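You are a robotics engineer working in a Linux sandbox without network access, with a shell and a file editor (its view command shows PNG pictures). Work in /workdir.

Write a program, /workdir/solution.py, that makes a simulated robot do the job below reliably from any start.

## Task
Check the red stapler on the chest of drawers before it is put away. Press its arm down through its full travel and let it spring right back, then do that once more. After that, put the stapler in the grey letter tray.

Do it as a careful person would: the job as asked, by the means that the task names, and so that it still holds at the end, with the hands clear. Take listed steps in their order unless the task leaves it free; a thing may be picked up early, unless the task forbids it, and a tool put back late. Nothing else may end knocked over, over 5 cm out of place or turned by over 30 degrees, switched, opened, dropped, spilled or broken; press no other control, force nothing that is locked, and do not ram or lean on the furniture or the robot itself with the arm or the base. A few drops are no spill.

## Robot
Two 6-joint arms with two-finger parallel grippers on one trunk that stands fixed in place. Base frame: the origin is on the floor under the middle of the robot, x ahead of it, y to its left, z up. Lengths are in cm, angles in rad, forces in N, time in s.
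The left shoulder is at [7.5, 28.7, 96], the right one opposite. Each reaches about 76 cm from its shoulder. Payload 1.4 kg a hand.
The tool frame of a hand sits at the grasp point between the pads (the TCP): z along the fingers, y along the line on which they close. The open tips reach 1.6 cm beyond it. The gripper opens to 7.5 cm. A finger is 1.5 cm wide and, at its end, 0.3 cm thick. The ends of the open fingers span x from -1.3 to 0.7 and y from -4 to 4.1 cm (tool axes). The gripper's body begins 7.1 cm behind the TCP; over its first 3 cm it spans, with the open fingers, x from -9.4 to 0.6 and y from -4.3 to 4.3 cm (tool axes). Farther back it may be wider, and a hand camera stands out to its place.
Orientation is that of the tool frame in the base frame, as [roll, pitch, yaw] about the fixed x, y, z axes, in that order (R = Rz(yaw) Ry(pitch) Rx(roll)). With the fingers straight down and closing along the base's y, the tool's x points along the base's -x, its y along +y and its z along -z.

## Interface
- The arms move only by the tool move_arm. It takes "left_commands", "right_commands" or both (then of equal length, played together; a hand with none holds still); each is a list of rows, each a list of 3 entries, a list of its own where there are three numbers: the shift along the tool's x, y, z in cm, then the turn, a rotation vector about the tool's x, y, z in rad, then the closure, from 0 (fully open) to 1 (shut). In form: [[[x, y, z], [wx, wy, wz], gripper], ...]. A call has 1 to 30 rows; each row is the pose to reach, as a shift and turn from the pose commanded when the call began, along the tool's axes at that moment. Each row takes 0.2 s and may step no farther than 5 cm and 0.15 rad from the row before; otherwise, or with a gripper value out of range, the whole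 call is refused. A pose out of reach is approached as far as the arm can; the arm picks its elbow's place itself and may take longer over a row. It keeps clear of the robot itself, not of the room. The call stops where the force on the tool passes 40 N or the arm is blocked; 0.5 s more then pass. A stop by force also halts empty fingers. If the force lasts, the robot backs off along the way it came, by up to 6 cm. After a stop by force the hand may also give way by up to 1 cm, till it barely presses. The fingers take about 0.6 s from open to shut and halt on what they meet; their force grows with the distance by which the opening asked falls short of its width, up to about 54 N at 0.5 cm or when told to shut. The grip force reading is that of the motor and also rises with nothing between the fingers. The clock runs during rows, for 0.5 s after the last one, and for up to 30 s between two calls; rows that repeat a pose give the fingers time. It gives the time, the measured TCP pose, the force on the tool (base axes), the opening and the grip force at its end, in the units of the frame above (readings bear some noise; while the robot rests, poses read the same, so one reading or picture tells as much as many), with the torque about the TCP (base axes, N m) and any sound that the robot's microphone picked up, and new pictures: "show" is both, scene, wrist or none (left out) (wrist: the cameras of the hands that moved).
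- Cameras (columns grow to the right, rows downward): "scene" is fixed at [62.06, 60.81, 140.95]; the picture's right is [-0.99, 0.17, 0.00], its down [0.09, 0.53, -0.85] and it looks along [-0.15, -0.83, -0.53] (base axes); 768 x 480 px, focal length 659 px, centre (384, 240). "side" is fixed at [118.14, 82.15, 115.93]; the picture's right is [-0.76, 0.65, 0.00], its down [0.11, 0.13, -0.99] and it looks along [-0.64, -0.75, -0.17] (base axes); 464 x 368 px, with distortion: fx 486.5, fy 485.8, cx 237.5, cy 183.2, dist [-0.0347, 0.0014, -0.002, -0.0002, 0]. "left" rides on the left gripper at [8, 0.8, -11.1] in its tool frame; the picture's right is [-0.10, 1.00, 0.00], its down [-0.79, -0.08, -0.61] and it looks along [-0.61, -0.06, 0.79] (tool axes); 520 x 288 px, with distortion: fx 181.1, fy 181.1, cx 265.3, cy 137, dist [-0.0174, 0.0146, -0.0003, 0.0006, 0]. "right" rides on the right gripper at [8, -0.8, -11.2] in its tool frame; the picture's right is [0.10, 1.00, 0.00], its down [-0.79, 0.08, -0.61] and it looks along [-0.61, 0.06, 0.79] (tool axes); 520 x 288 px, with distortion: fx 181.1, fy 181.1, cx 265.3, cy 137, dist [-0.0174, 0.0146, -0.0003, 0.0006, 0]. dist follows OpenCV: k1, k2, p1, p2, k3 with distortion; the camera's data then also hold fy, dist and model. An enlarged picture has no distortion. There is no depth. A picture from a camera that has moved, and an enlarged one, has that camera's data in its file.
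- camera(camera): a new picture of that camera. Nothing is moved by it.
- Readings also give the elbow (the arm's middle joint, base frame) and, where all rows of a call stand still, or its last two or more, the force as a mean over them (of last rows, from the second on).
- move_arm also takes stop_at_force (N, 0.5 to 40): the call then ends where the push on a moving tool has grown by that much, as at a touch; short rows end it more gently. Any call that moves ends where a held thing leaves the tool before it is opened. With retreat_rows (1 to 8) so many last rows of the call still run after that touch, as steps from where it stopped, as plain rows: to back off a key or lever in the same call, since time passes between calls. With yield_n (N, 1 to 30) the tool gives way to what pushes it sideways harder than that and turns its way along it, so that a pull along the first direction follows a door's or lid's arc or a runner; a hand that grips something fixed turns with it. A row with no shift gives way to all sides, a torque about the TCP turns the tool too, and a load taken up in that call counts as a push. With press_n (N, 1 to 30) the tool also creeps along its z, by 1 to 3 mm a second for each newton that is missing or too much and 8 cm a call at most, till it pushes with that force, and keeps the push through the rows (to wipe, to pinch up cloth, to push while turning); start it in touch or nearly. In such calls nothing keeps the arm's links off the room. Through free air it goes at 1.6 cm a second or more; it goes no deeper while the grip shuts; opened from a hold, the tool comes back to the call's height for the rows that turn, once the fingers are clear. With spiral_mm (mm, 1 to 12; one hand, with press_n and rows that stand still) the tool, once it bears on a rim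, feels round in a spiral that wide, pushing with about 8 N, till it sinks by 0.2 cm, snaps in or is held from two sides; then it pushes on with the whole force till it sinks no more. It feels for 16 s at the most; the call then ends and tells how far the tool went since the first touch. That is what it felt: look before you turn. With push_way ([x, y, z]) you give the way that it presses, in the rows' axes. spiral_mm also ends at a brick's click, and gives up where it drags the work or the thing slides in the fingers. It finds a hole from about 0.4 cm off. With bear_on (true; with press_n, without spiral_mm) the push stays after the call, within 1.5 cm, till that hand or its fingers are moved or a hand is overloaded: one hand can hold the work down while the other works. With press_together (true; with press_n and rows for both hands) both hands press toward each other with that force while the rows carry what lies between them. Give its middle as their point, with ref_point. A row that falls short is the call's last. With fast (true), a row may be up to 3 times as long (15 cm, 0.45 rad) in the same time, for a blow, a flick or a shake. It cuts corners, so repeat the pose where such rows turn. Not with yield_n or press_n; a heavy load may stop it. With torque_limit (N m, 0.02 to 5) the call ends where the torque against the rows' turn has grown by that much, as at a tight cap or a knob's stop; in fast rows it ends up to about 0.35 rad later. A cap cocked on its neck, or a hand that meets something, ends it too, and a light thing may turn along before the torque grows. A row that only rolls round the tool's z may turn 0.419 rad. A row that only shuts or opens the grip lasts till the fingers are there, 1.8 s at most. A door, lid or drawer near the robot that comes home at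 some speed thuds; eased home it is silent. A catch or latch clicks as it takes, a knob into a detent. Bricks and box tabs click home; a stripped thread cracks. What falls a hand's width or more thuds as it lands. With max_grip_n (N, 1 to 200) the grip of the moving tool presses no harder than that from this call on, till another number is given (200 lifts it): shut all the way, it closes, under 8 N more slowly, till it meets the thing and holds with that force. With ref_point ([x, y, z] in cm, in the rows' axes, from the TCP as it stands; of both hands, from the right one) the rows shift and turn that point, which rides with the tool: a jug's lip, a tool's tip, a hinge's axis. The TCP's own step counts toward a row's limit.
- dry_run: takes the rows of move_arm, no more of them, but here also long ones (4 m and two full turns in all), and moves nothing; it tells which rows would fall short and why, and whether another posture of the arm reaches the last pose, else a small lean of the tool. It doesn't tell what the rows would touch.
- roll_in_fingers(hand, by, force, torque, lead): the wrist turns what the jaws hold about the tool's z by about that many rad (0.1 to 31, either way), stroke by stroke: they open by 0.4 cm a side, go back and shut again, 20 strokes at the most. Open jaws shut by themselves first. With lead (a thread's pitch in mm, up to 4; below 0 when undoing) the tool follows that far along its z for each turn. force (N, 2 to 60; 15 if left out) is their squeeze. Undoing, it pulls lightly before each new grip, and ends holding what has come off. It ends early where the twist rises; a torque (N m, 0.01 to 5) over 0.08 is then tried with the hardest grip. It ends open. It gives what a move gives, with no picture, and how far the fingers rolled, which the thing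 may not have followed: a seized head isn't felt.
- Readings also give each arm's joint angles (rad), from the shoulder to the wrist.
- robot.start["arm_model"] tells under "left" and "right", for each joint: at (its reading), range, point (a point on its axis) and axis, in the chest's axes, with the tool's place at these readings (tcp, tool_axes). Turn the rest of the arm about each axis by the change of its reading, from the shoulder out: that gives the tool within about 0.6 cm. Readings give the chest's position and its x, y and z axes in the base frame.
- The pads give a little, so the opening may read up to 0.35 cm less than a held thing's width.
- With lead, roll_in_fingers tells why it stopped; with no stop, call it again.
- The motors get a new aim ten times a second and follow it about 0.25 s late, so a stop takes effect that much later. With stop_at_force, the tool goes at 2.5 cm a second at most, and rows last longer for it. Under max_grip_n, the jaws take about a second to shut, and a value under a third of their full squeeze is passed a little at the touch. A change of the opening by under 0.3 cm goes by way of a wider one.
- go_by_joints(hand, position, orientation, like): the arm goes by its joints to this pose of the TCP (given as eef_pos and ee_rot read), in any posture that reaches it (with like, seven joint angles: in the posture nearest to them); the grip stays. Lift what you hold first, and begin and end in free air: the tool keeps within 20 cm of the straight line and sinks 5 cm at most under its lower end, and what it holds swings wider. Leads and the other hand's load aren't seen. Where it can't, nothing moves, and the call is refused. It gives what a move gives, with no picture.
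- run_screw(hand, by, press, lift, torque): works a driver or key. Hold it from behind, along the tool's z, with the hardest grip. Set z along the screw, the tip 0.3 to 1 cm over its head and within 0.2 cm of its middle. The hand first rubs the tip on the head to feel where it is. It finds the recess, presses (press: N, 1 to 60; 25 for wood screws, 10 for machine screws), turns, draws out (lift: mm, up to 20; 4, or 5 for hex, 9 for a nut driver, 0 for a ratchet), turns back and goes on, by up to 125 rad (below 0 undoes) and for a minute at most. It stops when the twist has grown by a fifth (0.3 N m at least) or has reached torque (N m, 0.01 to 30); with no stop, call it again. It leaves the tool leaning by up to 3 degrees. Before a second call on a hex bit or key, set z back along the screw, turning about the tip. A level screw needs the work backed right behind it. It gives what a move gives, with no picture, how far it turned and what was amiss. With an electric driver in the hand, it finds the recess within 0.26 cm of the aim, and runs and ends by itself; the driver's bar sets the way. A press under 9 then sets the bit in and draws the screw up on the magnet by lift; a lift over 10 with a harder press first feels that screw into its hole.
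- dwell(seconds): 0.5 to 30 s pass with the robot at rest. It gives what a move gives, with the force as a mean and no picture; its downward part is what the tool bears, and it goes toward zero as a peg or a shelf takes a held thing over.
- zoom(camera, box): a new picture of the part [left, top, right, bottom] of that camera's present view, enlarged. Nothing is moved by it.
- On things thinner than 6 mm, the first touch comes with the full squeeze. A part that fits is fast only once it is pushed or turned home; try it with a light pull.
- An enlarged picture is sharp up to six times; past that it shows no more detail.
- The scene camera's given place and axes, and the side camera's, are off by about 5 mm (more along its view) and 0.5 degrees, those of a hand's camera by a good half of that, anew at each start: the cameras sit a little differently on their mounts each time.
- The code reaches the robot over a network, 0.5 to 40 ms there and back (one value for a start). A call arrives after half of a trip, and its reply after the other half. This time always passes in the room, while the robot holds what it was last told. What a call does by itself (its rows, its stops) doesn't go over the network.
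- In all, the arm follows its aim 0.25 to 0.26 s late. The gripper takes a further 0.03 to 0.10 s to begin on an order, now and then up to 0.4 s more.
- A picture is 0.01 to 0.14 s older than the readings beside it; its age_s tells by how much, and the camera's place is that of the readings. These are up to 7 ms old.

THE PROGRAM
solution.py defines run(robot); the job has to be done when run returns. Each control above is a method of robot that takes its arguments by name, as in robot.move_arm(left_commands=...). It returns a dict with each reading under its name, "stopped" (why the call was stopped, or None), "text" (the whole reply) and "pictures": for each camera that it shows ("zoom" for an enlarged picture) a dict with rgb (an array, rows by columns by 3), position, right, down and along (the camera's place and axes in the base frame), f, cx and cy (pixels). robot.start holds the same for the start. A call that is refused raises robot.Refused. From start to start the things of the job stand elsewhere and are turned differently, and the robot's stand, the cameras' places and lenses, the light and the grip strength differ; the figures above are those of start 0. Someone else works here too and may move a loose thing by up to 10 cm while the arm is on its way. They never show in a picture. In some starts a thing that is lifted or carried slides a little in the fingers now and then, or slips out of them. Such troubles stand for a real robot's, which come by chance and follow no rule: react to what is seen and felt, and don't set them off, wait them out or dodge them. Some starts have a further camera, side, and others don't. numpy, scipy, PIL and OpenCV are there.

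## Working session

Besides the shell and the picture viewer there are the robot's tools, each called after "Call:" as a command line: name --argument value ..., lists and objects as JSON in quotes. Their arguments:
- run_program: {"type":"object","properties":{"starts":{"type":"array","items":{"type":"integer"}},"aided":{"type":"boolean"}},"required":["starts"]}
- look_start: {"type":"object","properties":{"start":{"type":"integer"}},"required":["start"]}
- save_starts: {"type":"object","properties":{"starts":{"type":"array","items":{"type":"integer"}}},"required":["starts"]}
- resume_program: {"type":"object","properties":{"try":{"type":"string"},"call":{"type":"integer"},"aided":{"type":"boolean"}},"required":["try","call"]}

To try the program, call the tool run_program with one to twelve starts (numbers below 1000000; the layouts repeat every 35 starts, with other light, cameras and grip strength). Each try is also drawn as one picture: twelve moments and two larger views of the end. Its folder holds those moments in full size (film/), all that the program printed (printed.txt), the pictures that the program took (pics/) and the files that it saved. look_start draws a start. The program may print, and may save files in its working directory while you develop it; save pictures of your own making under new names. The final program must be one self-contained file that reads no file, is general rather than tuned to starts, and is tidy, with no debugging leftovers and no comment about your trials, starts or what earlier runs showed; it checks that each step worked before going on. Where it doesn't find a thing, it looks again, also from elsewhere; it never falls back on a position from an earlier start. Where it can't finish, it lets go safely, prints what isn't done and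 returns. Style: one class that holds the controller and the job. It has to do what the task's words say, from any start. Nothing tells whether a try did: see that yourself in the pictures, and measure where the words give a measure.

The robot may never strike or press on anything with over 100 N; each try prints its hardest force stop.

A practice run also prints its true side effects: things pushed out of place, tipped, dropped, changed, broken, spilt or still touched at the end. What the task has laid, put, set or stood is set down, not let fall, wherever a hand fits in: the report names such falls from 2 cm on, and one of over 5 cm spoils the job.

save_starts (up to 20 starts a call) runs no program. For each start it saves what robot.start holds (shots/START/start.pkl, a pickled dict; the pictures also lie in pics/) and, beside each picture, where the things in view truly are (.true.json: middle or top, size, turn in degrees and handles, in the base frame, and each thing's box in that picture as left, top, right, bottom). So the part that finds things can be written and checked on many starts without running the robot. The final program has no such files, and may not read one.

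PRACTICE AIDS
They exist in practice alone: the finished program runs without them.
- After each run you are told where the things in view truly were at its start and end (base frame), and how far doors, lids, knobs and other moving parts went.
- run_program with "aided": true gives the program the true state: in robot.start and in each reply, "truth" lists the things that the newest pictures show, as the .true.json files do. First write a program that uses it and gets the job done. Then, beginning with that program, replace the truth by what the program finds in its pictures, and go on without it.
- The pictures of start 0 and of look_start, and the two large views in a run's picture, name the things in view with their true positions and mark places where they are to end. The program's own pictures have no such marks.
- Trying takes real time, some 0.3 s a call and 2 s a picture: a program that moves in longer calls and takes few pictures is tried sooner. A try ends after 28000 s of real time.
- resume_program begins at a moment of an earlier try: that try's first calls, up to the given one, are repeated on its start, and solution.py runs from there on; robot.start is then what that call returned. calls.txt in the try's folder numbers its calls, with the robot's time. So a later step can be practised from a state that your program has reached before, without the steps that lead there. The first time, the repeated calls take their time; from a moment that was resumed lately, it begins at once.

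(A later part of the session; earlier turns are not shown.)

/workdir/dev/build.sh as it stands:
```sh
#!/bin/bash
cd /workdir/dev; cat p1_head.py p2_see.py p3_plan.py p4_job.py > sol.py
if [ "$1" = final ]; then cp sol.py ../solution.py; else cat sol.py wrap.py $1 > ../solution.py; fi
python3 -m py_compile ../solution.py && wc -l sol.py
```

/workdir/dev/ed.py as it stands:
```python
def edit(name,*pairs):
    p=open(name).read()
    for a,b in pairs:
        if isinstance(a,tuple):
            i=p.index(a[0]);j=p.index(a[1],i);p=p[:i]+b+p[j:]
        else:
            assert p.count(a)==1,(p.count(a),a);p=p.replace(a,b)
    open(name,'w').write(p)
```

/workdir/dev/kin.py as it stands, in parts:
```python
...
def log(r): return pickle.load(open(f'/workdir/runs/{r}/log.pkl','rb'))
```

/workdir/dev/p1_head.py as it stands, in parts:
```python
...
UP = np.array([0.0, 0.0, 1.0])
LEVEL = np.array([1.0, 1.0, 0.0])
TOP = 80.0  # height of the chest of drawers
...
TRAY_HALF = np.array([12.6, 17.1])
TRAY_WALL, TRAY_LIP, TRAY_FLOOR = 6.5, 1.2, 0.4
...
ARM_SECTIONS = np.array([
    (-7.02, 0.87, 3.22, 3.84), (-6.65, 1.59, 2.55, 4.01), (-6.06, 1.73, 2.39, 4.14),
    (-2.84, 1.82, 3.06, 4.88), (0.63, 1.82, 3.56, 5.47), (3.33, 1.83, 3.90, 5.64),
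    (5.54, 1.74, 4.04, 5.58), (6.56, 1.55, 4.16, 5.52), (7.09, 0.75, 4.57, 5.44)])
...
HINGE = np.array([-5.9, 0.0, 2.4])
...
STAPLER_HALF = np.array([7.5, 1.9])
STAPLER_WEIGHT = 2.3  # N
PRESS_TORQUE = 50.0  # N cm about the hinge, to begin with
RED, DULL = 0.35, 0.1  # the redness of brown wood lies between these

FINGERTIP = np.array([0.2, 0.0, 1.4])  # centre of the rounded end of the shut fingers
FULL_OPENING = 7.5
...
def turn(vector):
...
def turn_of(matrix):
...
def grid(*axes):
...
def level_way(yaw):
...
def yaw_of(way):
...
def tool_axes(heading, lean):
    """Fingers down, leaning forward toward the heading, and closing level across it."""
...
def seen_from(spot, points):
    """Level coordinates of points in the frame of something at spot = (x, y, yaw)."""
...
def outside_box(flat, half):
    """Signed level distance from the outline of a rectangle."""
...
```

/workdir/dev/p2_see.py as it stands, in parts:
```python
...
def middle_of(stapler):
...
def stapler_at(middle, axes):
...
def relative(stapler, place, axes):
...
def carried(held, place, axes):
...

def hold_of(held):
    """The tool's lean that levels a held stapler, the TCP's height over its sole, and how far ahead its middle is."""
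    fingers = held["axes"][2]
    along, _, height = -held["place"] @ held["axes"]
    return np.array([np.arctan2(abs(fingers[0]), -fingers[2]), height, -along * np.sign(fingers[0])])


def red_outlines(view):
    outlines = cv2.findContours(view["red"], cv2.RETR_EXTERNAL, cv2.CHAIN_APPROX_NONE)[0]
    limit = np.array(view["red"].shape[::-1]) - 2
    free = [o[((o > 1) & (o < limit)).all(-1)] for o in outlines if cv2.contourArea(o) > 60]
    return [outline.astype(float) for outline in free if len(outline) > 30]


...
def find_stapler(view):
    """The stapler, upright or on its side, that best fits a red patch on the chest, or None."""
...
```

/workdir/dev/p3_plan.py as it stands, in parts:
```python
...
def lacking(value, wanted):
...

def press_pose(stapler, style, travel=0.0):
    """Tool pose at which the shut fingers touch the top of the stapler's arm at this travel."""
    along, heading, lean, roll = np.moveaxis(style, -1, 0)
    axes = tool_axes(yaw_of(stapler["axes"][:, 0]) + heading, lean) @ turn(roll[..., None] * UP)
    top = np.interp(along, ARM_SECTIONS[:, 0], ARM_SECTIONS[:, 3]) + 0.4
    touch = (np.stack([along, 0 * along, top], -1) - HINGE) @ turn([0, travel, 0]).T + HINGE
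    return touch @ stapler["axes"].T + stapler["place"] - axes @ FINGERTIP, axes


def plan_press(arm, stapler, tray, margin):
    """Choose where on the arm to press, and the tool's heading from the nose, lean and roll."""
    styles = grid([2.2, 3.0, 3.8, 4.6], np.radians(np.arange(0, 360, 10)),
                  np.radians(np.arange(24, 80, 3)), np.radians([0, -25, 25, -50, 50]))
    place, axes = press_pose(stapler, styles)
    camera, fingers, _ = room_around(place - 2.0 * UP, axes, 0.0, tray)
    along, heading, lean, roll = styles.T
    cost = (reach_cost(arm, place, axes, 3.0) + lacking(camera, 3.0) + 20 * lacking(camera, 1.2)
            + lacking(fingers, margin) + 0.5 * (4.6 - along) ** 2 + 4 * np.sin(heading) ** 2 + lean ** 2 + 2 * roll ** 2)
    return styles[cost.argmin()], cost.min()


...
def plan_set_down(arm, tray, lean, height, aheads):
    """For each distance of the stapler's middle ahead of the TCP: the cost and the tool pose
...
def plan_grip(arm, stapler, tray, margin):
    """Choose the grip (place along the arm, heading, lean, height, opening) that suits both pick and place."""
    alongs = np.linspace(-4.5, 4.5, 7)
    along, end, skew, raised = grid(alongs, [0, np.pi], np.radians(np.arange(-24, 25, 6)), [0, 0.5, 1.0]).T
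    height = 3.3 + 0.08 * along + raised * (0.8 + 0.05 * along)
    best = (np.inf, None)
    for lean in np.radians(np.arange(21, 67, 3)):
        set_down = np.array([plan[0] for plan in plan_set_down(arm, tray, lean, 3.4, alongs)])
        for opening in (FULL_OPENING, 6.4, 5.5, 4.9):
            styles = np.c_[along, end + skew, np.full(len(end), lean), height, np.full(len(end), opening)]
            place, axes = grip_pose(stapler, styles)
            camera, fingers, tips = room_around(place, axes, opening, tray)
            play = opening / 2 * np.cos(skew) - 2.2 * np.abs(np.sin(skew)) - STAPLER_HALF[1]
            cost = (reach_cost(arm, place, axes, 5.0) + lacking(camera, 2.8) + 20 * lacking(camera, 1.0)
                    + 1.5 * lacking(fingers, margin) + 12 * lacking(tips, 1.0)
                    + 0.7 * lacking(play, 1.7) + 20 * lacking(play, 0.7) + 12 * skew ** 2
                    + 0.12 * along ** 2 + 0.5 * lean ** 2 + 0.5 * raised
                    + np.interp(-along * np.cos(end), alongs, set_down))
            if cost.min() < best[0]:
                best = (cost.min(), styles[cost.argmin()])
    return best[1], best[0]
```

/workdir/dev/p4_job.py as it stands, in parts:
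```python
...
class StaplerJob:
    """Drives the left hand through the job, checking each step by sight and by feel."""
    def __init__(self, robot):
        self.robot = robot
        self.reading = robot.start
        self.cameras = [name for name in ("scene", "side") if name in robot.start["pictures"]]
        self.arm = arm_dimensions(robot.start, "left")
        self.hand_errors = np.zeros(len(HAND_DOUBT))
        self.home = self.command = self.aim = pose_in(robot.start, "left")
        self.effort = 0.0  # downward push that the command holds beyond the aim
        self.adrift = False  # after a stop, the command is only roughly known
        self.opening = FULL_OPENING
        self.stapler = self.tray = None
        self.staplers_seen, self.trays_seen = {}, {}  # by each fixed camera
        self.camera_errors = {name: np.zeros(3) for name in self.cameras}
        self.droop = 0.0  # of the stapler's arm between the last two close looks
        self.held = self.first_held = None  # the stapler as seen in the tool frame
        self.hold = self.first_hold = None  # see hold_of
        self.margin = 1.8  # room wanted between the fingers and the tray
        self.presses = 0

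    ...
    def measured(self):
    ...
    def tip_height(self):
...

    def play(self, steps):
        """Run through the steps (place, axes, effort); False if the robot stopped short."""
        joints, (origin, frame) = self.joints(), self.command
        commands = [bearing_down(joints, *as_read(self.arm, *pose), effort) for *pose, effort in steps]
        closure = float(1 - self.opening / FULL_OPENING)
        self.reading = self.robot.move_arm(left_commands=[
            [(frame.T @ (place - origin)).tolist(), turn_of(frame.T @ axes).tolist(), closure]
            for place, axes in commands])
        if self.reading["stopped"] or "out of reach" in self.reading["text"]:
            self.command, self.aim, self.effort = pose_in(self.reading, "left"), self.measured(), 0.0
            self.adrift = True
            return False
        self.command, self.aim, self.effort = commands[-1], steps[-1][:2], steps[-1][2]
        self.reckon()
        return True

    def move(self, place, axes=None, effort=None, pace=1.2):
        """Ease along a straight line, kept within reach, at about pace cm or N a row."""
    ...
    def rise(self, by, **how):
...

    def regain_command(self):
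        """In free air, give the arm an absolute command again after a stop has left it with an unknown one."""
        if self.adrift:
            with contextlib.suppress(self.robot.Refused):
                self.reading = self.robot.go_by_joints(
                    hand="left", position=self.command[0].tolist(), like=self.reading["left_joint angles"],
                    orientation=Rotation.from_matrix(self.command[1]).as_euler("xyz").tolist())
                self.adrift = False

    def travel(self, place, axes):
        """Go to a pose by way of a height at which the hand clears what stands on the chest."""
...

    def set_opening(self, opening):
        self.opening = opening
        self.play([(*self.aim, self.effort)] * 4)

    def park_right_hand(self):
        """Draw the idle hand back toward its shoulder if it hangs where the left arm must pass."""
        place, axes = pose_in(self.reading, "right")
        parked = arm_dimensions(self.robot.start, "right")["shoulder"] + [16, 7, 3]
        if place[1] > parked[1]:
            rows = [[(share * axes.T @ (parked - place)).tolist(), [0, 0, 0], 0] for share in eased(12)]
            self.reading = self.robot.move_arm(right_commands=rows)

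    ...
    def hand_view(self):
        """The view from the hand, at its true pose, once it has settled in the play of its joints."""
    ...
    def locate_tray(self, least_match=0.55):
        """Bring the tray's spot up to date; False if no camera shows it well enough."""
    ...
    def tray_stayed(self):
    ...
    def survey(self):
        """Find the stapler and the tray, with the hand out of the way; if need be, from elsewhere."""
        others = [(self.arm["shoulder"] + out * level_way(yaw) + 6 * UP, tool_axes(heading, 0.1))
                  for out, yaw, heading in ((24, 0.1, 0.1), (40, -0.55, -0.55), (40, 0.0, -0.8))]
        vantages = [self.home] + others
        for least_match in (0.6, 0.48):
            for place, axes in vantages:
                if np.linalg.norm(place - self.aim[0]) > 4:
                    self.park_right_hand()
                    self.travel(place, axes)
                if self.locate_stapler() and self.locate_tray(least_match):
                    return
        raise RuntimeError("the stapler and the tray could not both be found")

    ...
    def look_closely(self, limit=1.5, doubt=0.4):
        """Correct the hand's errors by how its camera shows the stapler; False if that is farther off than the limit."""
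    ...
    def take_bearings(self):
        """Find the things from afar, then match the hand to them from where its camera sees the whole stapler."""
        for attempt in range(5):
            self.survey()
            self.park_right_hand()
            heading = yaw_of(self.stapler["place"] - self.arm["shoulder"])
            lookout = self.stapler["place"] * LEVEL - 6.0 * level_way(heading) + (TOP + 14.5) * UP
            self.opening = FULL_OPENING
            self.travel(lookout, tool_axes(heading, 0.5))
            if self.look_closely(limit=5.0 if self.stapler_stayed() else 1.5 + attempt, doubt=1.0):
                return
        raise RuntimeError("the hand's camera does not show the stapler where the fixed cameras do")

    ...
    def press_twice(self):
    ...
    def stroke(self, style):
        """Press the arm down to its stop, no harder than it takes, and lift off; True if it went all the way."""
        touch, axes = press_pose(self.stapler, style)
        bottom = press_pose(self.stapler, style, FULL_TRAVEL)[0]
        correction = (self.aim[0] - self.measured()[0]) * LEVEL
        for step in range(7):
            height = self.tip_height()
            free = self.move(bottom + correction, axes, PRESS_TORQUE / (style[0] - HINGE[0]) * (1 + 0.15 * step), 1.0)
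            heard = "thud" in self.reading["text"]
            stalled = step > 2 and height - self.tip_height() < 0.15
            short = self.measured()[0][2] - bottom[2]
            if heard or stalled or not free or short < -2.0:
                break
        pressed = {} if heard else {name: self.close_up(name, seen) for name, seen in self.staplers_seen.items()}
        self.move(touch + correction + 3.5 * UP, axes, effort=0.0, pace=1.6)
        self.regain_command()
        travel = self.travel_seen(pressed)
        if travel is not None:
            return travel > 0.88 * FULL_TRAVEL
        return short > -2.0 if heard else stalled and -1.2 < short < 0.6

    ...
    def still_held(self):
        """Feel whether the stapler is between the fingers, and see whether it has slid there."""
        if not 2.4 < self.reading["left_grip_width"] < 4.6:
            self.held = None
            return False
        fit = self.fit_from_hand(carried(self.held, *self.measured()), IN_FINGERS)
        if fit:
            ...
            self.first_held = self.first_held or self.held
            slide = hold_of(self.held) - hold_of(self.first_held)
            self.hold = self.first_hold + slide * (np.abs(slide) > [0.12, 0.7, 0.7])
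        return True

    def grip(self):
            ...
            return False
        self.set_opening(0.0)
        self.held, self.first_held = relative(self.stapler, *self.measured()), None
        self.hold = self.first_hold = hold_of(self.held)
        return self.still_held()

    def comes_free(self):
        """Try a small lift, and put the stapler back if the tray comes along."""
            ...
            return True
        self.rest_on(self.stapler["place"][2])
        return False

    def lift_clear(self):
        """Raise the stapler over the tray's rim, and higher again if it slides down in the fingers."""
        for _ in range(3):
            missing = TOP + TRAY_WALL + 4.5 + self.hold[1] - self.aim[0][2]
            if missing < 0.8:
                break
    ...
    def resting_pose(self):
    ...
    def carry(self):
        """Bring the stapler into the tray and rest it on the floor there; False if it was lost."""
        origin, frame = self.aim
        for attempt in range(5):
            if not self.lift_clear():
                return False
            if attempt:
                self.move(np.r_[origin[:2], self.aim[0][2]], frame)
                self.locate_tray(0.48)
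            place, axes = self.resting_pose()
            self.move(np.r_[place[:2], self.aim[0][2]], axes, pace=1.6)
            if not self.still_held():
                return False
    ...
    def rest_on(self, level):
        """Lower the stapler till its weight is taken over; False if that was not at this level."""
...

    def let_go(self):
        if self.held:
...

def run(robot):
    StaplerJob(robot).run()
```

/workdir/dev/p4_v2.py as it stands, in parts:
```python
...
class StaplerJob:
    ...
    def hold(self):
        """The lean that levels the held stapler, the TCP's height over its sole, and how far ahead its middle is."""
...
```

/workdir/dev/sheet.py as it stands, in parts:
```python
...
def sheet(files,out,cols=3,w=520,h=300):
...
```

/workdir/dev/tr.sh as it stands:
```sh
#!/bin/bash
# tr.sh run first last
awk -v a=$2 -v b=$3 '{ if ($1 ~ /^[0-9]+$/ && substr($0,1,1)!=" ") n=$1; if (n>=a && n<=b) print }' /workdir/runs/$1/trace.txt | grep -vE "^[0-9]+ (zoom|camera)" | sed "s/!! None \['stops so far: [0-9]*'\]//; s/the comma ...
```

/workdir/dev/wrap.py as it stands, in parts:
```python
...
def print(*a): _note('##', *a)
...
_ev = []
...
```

```bash
cd /workdir/dev && for s in 26 27 32 34; do echo == $s; ./tr.sh 020_start$s 20 38 170 | grep -E "^[0-9]|stroke"; done; python3 - <<'E'
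from kin import *
for r,n in (('020_start25',77),):
    l=log(r)[n];print([round(x[0][2],1) for x in l[1]['left_commands']],[round(x[0][0],1) for x in l[1]['left_commands']]);print(l[2]['text'][:1200])
E
```

```text
== 26
22 25.5 line_up<hover [60.88 11.42 89.73] e [ 0.01 -0.12  0.9 ] E0.0 Fz 1.0 w 0.0 T[62.1, 8.3, 81.6] y-62.0 t0 z80.0 a-0.0
28 30.6 stroke [59.31 12.42 83.52] e [-1.38  0.39 -2.02] E4.8 Fz 0.4 w 0.0 T[67.3, 3.8, 81.6] y-58.0 t0 z80.0 a-0.0
31 33.0 stroke [60.77 11.8  89.81] e [-0.11  0.15 -0.92] E0.0 Fz -2.8 w 0.0 T[67.3, 3.8, 81.6] y-58.0 t0 z80.0 a-0.0
   > stroke False 
38 37.9 travel<survey [56.43 12.94 98.44] e [ 0.28  0.05 -0.56] E0.0 Fz 1.1 w 0.0 T[67.3, 3.8, 81.6] y-58.0 t0 z80.0 a-0.0
== 27
22 21.8 line_up<hover [55.91 15.98 89.73] e [-0.07 -0.19  0.77] E0.0 Fz 2.9 w 0.0 T[59.2, 12.5, 81.6] y-48.0 t0 z80.0 a-0.0
28 26.9 stroke [54.75 16.78 84.12] e [-1.1   0.13 -1.55] E4.8 Fz 0.1 w 0.0 T[64.6, 4.4, 81.6] y-50.0 t0 z80.0 a-0.0
29 28.0 stroke [54.31 16.91 83.66] e [-1.54  0.27 -2.01] E5.5 Fz -0.2 w 0.0 T[64.6, 4.4, 81.6] y-50.0 t0 z80.0 a-0.0
30 29.2 stroke [54.24 17.04 83.52] e [-1.61  0.4  -2.14] E6.2 Fz 1.4 w 0.0 T[64.6, 4.4, 81.6] y-50.0 t0 z80.0 a-0.0
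33 31.8 stroke [56.17 16.34 90.67] e [ 0.03  0.02 -0.19] E0.0 Fz 0.1 w 0.0 T[64.6, 4.4, 81.6] y-50.0 t0 z80.0 a-0.0
   > stroke False 
== 32
23 26.5 line_up<hover [62.25 18.26 89.47] e [ 0.08 -0.14  0.69] E0.0 Fz 2.3 w 0.0 T[63.9, 13.6, 81.6] y-67.0 t0 z80.0 a-0.0
29 31.6 stroke [60.59 19.22 83.37] e [-1.33  0.31 -2.12] E4.8 Fz 1.0 w 0.0 T[70.3, 6.3, 81.6] y-64.0 t0 z80.0 a-0.0
32 34.1 stroke [61.97 18.63 89.52] e [-0.12  0.12 -1.16] E0.0 Fz -2.1 w 0.0 T[70.3, 6.3, 81.6] y-64.0 t0 z80.0 a-0.0
   > stroke False 
== 34
23 25.4 line_up<hover [57.7   7.84 89.67] e [-0.05 -0.11  0.85] E0.0 Fz 1.1 w 0.0 T[62.1, 8.2, 81.6] y113.0 t0 z80.0 a-0.0
28 30.5 park_right_hand<survey [57.69  7.88 89.62] e   Fz 1.6 w 0.0 T[64.5, 6.1, 81.6] y111.0 t0 z80.0 a-0.0
29 33.2 travel<survey [53.45  9.29 98.34] e [ 0.28 -0.15 -0.66] E0.0 Fz 0.6 w 0.0 T[64.5, 6.1, 81.6] y111.0 t0 z80.0 a-0.0
30 38.5 travel<survey [ 28.36  17.62 102.07] e [ 0.26 -0.18 -0.07] E0.0 Fz 2.3 w 0.0 T[64.5, 6.1, 81.6] y111.0 t0 z80.0 a-0.0
36 43.0 park_right_hand<take_bearings [ 28.47  17.58 102.51] e   Fz 1.4 w 0.0 T[64.5, 6.1, 81.6] y111.0 t0 z80.0 a-0.0
37 47.1 travel<take_bearings [51.89 10.11 99.47] e [-0.12 -0.03  0.47] E0.0 Fz 2.4 w 7.49 T[64.5, 6.1, 81.6] y111.0 t0 z80.0 a-0.0
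38 49.4 travel<take_bearings [54.95  8.82 94.86] e [-0.28  0.07  0.36] E0.0 Fz -2.4 w 7.49 T[64.5, 6.1, 81.6] y111.0 t0 z80.0 a-0.0
[-0.2, -0.7, -1.4, -2.3, -3.3, -4.2, -5.1, -5.8, -6.3, -6.5] [-0.1, -0.6, -1.3, -2.1, -3.0, -4.0, -4.8, -5.5, -6.0, -6.1]
time: 74.6
left_eef_pos: [58.14, 13.16, 92.59]
left_ee_rot: [-3.138, 0.735, 2.082]
left_wrist_force: [2.4, 0.0, 0.7]
left_wrist_torque: [0.01, 0.05, 0.0]
left_grip_width: 0.0
left_gripper_force: 46.2
left_joint angles: [0.202, 0.768, 0.0, 1.072, 0.77, 1.037, -0.71]
left_elbow: [25.91, 25.9, 115.0]
right_eef_pos: [21.93, -23.08, 99.03]
right_ee_rot: [-3.142, -0.005, 3.14]
right_wrist_force: [-0.2, -0.2, -0.6]
right_wrist_torque: [-0.02, 0.04, -0.04]
right_grip_width: 7.49
right_gripper_force: 0.1
right_joint angles: [0.326, -0.213, 0.0, 1.976, 1.384, 1.569, 0.328]
right_elbow: [2.6, -31.2, 121.8]
left joints allow a turn about the tool's z of: [1.222, -2.793]
chest position: [0.0, -0.0, 96.01]
chest axes: [[1.0, 0.0, 0.0], [0.0, 1.0, 0.0], [0.0, 0.0, 1.0]]
stopped in row 9 (left hand): the held thing left the tool; the commanded pose is now the measured one
```

```bash
cd /workdir/dev && ./tr.sh 020_start32 84 134 170 | grep -vE "look_closely True" | cut -c1-150; python3 - <<'E'
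from kin import *
from sheet import sheet
L=log('020_start32')
ns=[n for n,l in enumerate(L) if l[0]=='camera' and l[1]['camera']=='left' and n>100][1::2]
print(ns)
sheet([L[n][2]['pictures']['left']['rgb'][...,::-1].copy() for n in ns][:9],'/workdir/pics/a.png',3,520,288)
E
```

```text
   hand [70.96  5.98 84.19] d[-0.   -0.11 -0.01] [-0.2 -0.3 -0.1] c5 e0.93 f0.96 v0.68
   > choose [4.5  3.56 0.89 3.66 7.5 ] 
88 90.5 travel<approach [69.07 10.39 91.18] e [0.11 0.28 0.5 ] E0.0 Fz -0.3 w 0.0 T[70.3, 6.3, 81.6] y-64.0 t0 z80.0 a-0.0
89 91.7 travel<approach [69.09 10.36 91.03] e [0.13 0.25 0.88] E0.0 Fz 1.9 w 0.0 T[70.3, 6.3, 81.6] y-64.0 t0 z80.0 a-0.0
   hand [70.95  6.1  84.14] d[-0.01  0.01 -0.06] [ 0.2  0.1 -0. ] c5 e0.95 f0.96 v0.72
95 95.7 line_up<hover [68.96 10.29 88.96] e [0.   0.17 0.5 ] E0.0 Fz 1.6 w 7.49 T[70.3, 6.3, 81.6] y-64.0 t0 z80.0 a-0.0
   hand [71.07  6.09 84.19] d[ 0.11 -0.01 -0.01] [-0.   0.1 -0.2] c5 e0.95 f0.96 v0.66
101 100.0 sink_to<grip [69.02 10.25 86.71] e [0.17 0.14 1.03] E0.0 Fz 1.1 w 7.49 T[70.3, 6.3, 81.6] y-64.0 t0 z80.0 a-0.0
102 101.9 sink_to<grip [69.15 10.17 83.87] e [0.28 0.07 0.99] E0.0 Fz 2.2 w 7.49 T[70.3, 6.3, 81.6] y-64.0 t0 z80.0 a-0.0
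   red_share 0.82
107 105.8 set_opening<grip [69.15 10.08 83.79] e [ 0.26 -0.02  0.91] E0.0 Fz 2.0 w 3.35 T[72.3, 6.8, 81.6] y-41.0 t1 z80.0 a0.4
   hand None
   > still_held True [0.86 3.79 4.38]
   > grip True 
112 110.4 comes_free [68.68 10.18 84.46] e [-0.21  0.08 -1.33] E-2.3 Fz -2.9 w 3.35 T[71.8, 7.0, 81.8] y-40.0 t2 z80.0 a-0.0
   hand None
   > still_held True [0.86 3.79 4.38]
118 115.2 lift_clear<carry [66.55 10.77 93.57] e [ 0.2   0.05 -1.23] E-2.3 Fz -1.1 w 3.35 T[69.7, 7.5, 90.9] y-40.0 t2 z89.1 a-0.0
   hand None
   > still_held True [0.86 3.79 4.38]
123 121.1 carry [54.92 -4.85 93.58] e [-0.15  0.6  -1.21] E-2.3 Fz -2.3 w 3.35 T[57.5, -8.0, 90.4] y-45.0 t11 z87.4 a-0.0
   hand None
   > still_held True [0.86 3.79 4.38]
129 126.4 carry [54.9  -5.13 86.99] e [-0.17  0.33  0.8 ] E-2.3 Fz -0.4 w 3.35 T[57.4, -8.2, 83.9] y-45.0 t10 z81.1 a-0.0
   hand None
   > still_held True [0.86 3.79 4.38]
[106, 111, 116, 122, 127, 133, 145, 160]
```

View /workdir/pics/a.png

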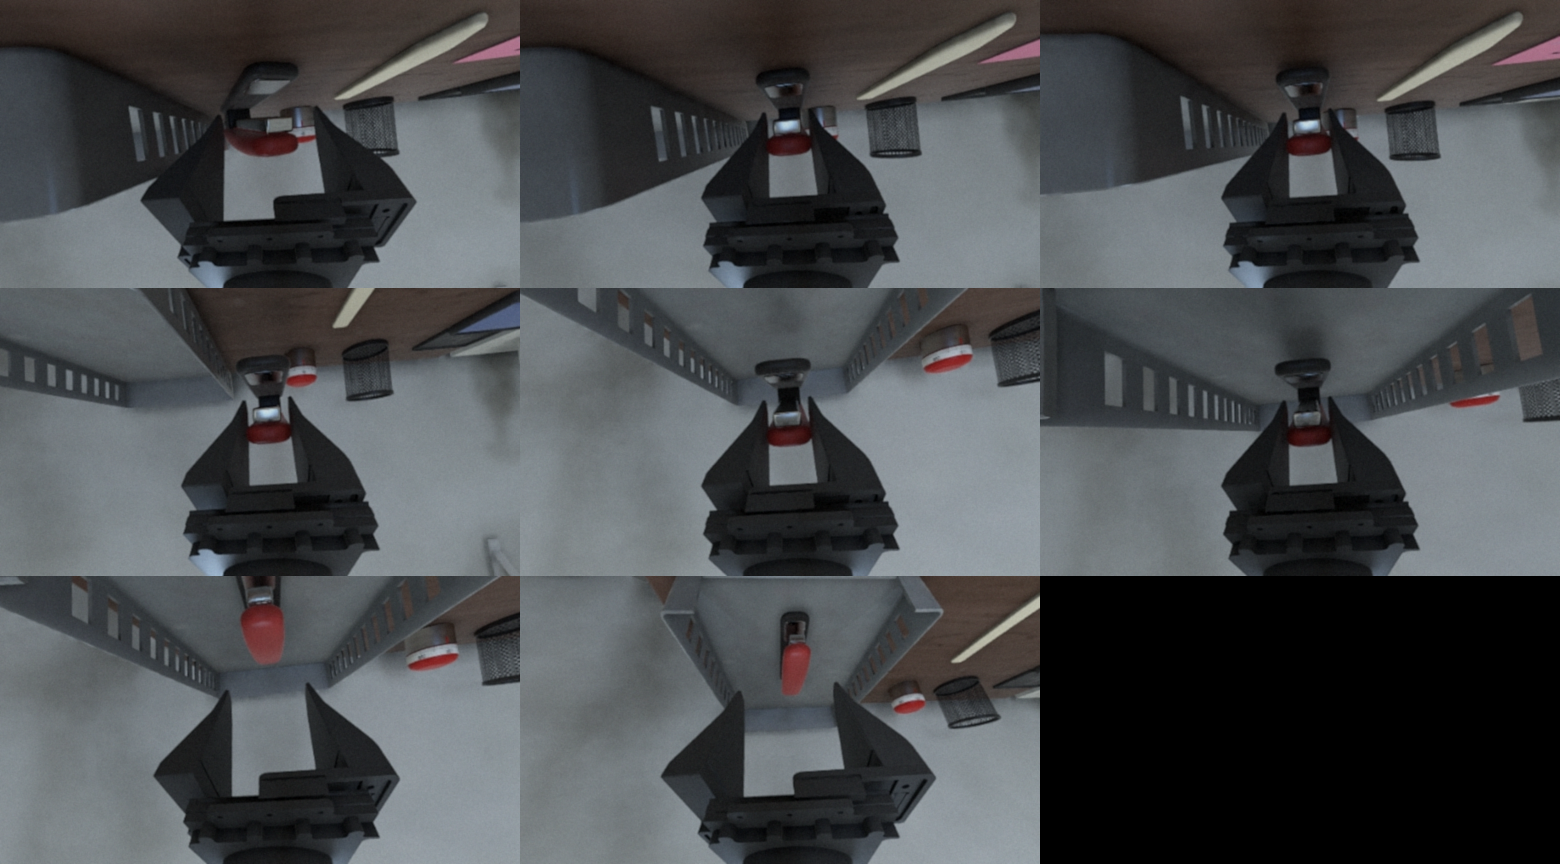

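```bash
cd /workdir && for r in runs/019_* runs/020_*; do echo -n "$r: "; grep -E "^[0-9]+ [0-9.]+ stroke " $r/trace.txt | grep -v "E0.0" | sed -E 's/.* e \[ *([-0-9.]+) +([-0-9.]+) +([-0-9.]+) *\] (E[0-9.]+) Fz ([-0-9.]+).* (a[-0-9.]+)(.*)/\4 dz\3 \6\7/; s/ !! None \[.heard: thud.*/*/; s/ !! stopped.*/ STOP/' | tr '\n' '|'; echo; done
```

```text
runs/019_start15: E4.8 dz-0.48 a9.0*|E4.8 dz-0.4 a9.0*|
runs/019_start17: E4.8 dz-0.11 a9.0*|E4.8 dz-0.07 a9.0*|
runs/019_start18: E4.8 dz0.13 a9.0*|E4.8 dz0.24 a9.0*|
runs/019_start19: E4.8 dz0.19 a9.0*|E4.8 dz0.14 a9.0*|
runs/019_start20: E4.8 dz-1.93 a-0.0|E5.5 dz-2.46 a-0.0|E4.8 dz-0.24 a9.0*|E4.8 dz-0.16 a9.0*|
runs/019_start21: E4.8 dz-0.02 a8.8*|E4.8 dz-0.11 a8.7*|
runs/019_start23: E4.8 dz0.03 a8.1|E5.5 dz-0.18 a9.0*|E4.8 dz-0.05 a8.2|E5.5 dz-0.23 a9.0*|
runs/019_start4: E4.8 dz0.5 a7.7|E5.5 dz1.53 a1.3 STOP|E4.8 dz0.21 a8.9*|
runs/020_start24: E4.8 dz-0.03 a8.8*|E4.8 dz-0.03 a8.5*|
runs/020_start25: E4.8 dz-0.05 a8.5|E5.5 dz-0.17 a9.0*|E4.8 dz-0.12 a9.0*|
runs/020_start26: E4.8 dz-2.02 a-0.0|E4.8 dz0. a9.0*|E4.8 dz0.16 a9.0*|
runs/020_start27: E4.8 dz-1.55 a-0.0|E5.5 dz-2.01 a-0.0|E6.2 dz-2.14 a-0.0|E4.8 dz-0.71 a9.0*|E4.8 dz-0.61 a9.0*|
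runs/020_start28: E4.8 dz0.04 a9.0*|E4.8 dz0.07 a8.8*|
runs/020_start29: E4.8 dz-0.55 a8.0|E5.5 dz-0.78 a8.8*|E4.8 dz-0.41 a7.2|E5.5 dz-0.54 a7.7|E6.2 dz-0.69 a8.4|E6.9 dz-0.83 a9.0*|
runs/020_start30: E4.8 dz-0.95 a9.0*|E4.8 dz-0.72 a9.0*|
runs/020_start31: E4.8 dz-0.38 a9.0*|E4.8 dz-0.32 a9.0*|
runs/020_start32: E4.8 dz-2.12 a-0.0|E4.8 dz0.07 a9.0*|E4.8 dz0.06 a9.0*|
runs/020_start33: E4.8 dz-0.16 a9.0*|E4.8 dz-0.08 a9.0*|
runs/020_start34: E4.8 dz-0.03 a9.0*|E4.8 dz-0.2 a9.0*|
runs/020_start5: E4.8 dz0.27 a8.6*|E4.8 dz0.07 a9.0*|
```

```bash
cd /workdir/dev && cp p4_job.py p4_v3.py && cp p3_plan.py p3_v3.py && cp p2_see.py p2_v3.py && python3 - <<'E'
from ed import edit
edit('p1_head.py',
 ("PRESS_TORQUE = 50.0  # N cm about the hinge, to begin with\n",
  "PRESS_TORQUE = 50.0  # N cm about the hinge, to begin with\nLIGHT_GRIP, FIRM_GRIP = 12.0, 200.0  # N; the light grip holds a stapler on its side without pressing its arm\n"))
edit('p2_see.py',
 (("def hold_of(held):","def red_outlines"),'''def on_its_side(stapler):
    return abs(stapler["axes"][2, 1]) > 0.7


def hold_of(held, lying):
    """For a held stapler that is to lie as it did: the tool's lean, the TCP's height over the ground,
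    and how far ahead of the TCP the stapler's middle is."""
    up, fingers, tcp = lying["axes"][2], held["axes"][2], -held["place"] @ held["axes"]
    return np.array([np.arctan2(abs(fingers[0]), -fingers @ up), tcp @ up + STAPLER_HALF[1] * abs(up[1]),
                     -tcp[0] * np.sign(fingers[0])])


'''))
edit('p3_plan.py',
 ("def press_pose(stapler, style, travel=0.0):",'''def arm_top(along):
    return np.interp(along, ARM_SECTIONS[:, 0], ARM_SECTIONS[:, 3])


def lookout_pose(arm, place):
    """Tool pose from which the hand's camera sees the whole of a stapler at this place."""
    heading = yaw_of(place - arm["shoulder"])
    return place * LEVEL - 6.0 * level_way(heading) + (TOP + 14.5) * UP, tool_axes(heading, 0.5)


def press_pose(stapler, style, travel=0.0):'''),
 ("""    top = np.interp(along, ARM_SECTIONS[:, 0], ARM_SECTIONS[:, 3]) + 0.4
    touch = (np.stack([along, 0 * along, top], -1) - HINGE)""","""    touch = (np.stack([along, 0 * along, arm_top(along) + 0.4], -1) - HINGE)"""),
 ("""            + lacking(fingers, margin) + 0.5 * (4.6 - along) ** 2 + 4 * np.sin(heading) ** 2 + lean ** 2 + 2 * roll ** 2)""",
  """            + lacking(fingers, margin) + 0.5 * (4.6 - along) ** 2
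            + 4 * np.sin(heading) ** 2 + lean ** 2 + 2 * roll ** 2)"""),
 ("""    alongs = np.linspace(-4.5, 4.5, 7)
    along, end, skew, raised = grid(alongs, [0, np.pi], np.radians(np.arange(-24, 25, 6)), [0, 0.5, 1.0]).T
    height = 3.3 + 0.08 * along + raised * (0.8 + 0.05 * along)
""","""    alongs, skews = np.linspace(-4.5, 4.5, 7), np.radians(np.arange(-24, 25, 6))
    if on_its_side(stapler):
        along, end, skew, raised = grid(alongs[:2], [0, np.pi], skews, [0]).T
        height = half_width = arm_top(along) / 2
    else:
        along, end, skew, raised = grid(alongs, [0, np.pi], skews, [0, 0.5, 1.0]).T
        height, half_width = 3.3 + 0.08 * along + raised * (0.8 + 0.05 * along), STAPLER_HALF[1]
    over_ground = STAPLER_HALF[1] if on_its_side(stapler) else 3.4
"""),
 ("plan_set_down(arm, tray, lean, 3.4, alongs)","plan_set_down(arm, tray, lean, over_ground, alongs)"),
 ("2.2 * np.abs(np.sin(skew)) - STAPLER_HALF[1]","2.2 * np.abs(np.sin(skew)) - half_width"))
edit('p4_job.py',
 ("        self.margin = 1.8  #","        self.picked_at = None  # tool pose of the last grip\n        self.margin = 1.8  #"),
 ("    def play(self, steps):","    def play(self, steps, **options):"),
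 ("            for place, axes in commands])","            for place, axes in commands], **options)"),
 ("""    def set_opening(self, opening):
        self.opening = opening
        self.play([(*self.aim, self.effort)] * 4)
""","""    def set_opening(self, opening, **options):
        self.opening = opening
        self.play([(*self.aim, self.effort)] * 5, **options)
"""),
 ("        if place[1] > parked[1]:","        if place[1] > parked[1] + 1.5:"),
 (("        others = [(self.arm","                if np.linalg.norm(place - self.aim[0]) > 4:"),'''        vantages = [self.home] + [(self.arm["shoulder"] + out * level_way(yaw) + 6 * UP, tool_axes(heading, 0.1))
                                  for out, yaw, heading in ((24, 0.1, 0.1), (40, -0.55, -0.55), (40, 0.0, -0.8))]
        if self.tray is not None:
            vantages[1:1] = [lookout_pose(self.arm, place) for place in (self.tray, self.stapler["place"])]
        for least_match in (0.6, 0.48):
            for place, axes in vantages:
'''),
 (("            heading = yaw_of(self.stapler[\"place\"] - self.arm","            if self.look_closely(limit=5.0"),'''            self.opening = FULL_OPENING
            self.travel(*lookout_pose(self.arm, self.stapler["place"]))
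            if not self.staplers_seen:
                self.stapler = find_stapler(self.hand_view()) or self.stapler
'''),
 (("        for step in range(7):","            short = self.measured()"),'''        effort, heard = PRESS_TORQUE / (style[0] - HINGE[0]), False
        for step in range(8):
            height, at_stop = self.tip_height(), heard
            free = self.move(bottom + correction, axes, effort * (1 + 0.15 * step), pace=1.0)
            heard = heard or "thud" in self.reading["text"]
            stalled = step > 2 and height - self.tip_height() < 0.15
'''),
 ("            if heard or stalled or not free or short < -2.0:","            if at_stop or stalled or not free or short < -2.0:"),
 ("""        if not 2.4 < self.reading["left_grip_width"] < 4.6:""","""        if not 2.4 < self.reading["left_grip_width"] < (5.6 if on_its_side(self.stapler) else 4.6):"""),
 ("hold_of(self.held) - hold_of(self.first_held)","hold_of(self.held, self.stapler) - hold_of(self.first_held, self.stapler)"),
 (("        self.set_opening(0.0)\n","        return self.still_held()\n\n    def comes_free"),'''        self.set_opening(0.0, max_grip_n=LIGHT_GRIP if on_its_side(self.stapler) else FIRM_GRIP)
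        place, axes = self.picked_at = self.measured()
        square = turn(-np.arctan(np.tan(style[1])) * UP) @ axes  # the fingers turn the stapler square to them
        self.held, self.first_held = relative(self.stapler, place, square), None
        self.hold = self.first_hold = hold_of(self.held, self.stapler)
'''),
 ("""        self.rest_on(self.stapler["place"][2])
""","""        self.put_back()
"""),
 ("missing = TOP + TRAY_WALL + 4.5 + self.hold[1] - self.aim[0][2]","missing = TOP + TRAY_WALL + 4.0 + self.hold[1] + 0.3 * abs(self.hold[2]) - self.aim[0][2]"),
 ("""        origin, frame = self.aim
        for attempt in range(5):
            if not self.lift_clear():
                return False
            if attempt:
                self.move(np.r_[origin[:2], self.aim[0][2]], frame)
                self.locate_tray(0.48)
            place, axes = self.resting_pose()
            self.move(np.r_[place[:2], self.aim[0][2]], axes, pace=1.6)
""","""        for attempt in range(5):
            if not self.lift_clear():
                return False
            if attempt:
                self.move_over(*self.picked_at)
                self.locate_tray(0.48)
            self.move_over(*self.resting_pose())
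"""),
 ("    def regain_command(self):","""    def move_over(self, place, axes):
        return self.move(np.r_[place[:2], self.aim[0][2]], axes, pace=1.6)

    def regain_command(self):"""),
 (("    def let_go(self):","def run(robot):"),'''    def put_back(self):
        self.move_over(*self.picked_at)
        self.rest_on(TOP)

    def let_go(self):
        """Open the fingers, note where that leaves the stapler, and lift the hand clear."""
        if self.held:
            now, lay = carried(self.held, *self.measured()), self.stapler
            swing = turn(UP * (yaw_of(now["axes"][:, 0]) - yaw_of(lay["axes"][:, 0])))
            self.stapler = stapler_at(np.r_[middle_of(now)[:2], middle_of(lay)[2] + TRAY_FLOOR], swing @ lay["axes"])
        self.set_opening(self.opening or float(np.clip(self.reading["left_grip_width"] + 2.7, 6.0, FULL_OPENING)))
        self.held = None
        self.rise(max(TOP + 13.0 - self.aim[0][2], 0.0), effort=0.0, pace=1.0)

    def lies_in_tray(self):
        ends = middle_of(self.stapler) + np.outer([-1, 1], STAPLER_HALF[0] * self.stapler["axes"][:, 0])
        return outside_box(seen_from(self.tray, ends), TRAY_HALF).max() < 0

    def seen_in_tray(self):
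        """Check by sight that the stapler lies in the tray now that the hand is off it."""
        self.travel(*lookout_pose(self.arm, self.stapler["place"]))
        if not (self.look_closely(limit=2.5, doubt=1.0) and self.tray_stayed()):
            self.take_bearings()
        return self.lies_in_tray()

    def put_away(self):
        for _ in range(6):
            set_down = self.grip() and self.comes_free() and self.carry()
            self.let_go()
            if set_down and self.seen_in_tray():
                return
            self.take_bearings()
        raise RuntimeError("the stapler could not be carried into the tray")

    def withdraw(self):
        """Put down whatever is still held, and take the hand away."""
        with contextlib.suppress(self.robot.Refused):
            if self.held and self.lift_clear():
                self.put_back()
                self.let_go()
            self.travel(*self.home)

    def run(self):
        try:
            self.take_bearings()
            self.press_twice()
            self.put_away()
            print("Done: the stapler was pressed twice and lies in the letter tray.")
        except (RuntimeError, self.robot.Refused) as problem:
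            print(f"Stopped, because {problem}. Not done: {2 - self.presses} of the two presses, "
                  "and setting the stapler down in the letter tray.")
        self.withdraw()


'''))
E
cat > x_drop.py <<'E'

# ==== practice only: skip the presses, drop once on the way
StaplerJob.press_twice = lambda s: None
_mo = StaplerJob.move_over
def _drop(self, place, axes):
    if getattr(self, 'dropped', 0): return _mo(self, place, axes)
    self.dropped = 1
    k = np.random.default_rng(int(abs(self.robot.start['left_wrist_force'][0] * 1000 + self.home[0][0] * 100))).uniform(0, 1)
    _ev.append(f'DROP{k:.2f}')
    o, f = self.aim
    _mo(self, o + k * (place - o), turn(k * turn_of(axes @ f.T)) @ f)
    self.set_opening(4.3); self.robot.dwell(seconds=1); self.set_opening(0.0); self.rise(0.0, effort=0.0)
    T = self.robot.camera(camera='scene')['truth']; T = {t['name']: t for t in (T['things'] if isinstance(T, dict) else T)}.get('stapler')
    _ev.append(T and f"{seen_from(self.tray, np.array(T['centre'])).round()}t{T['tilt']}z{T['centre'][2]}")
StaplerJob.move_over = _drop
E
./build.sh x_drop.py
```

```text
1075 sol.py
```

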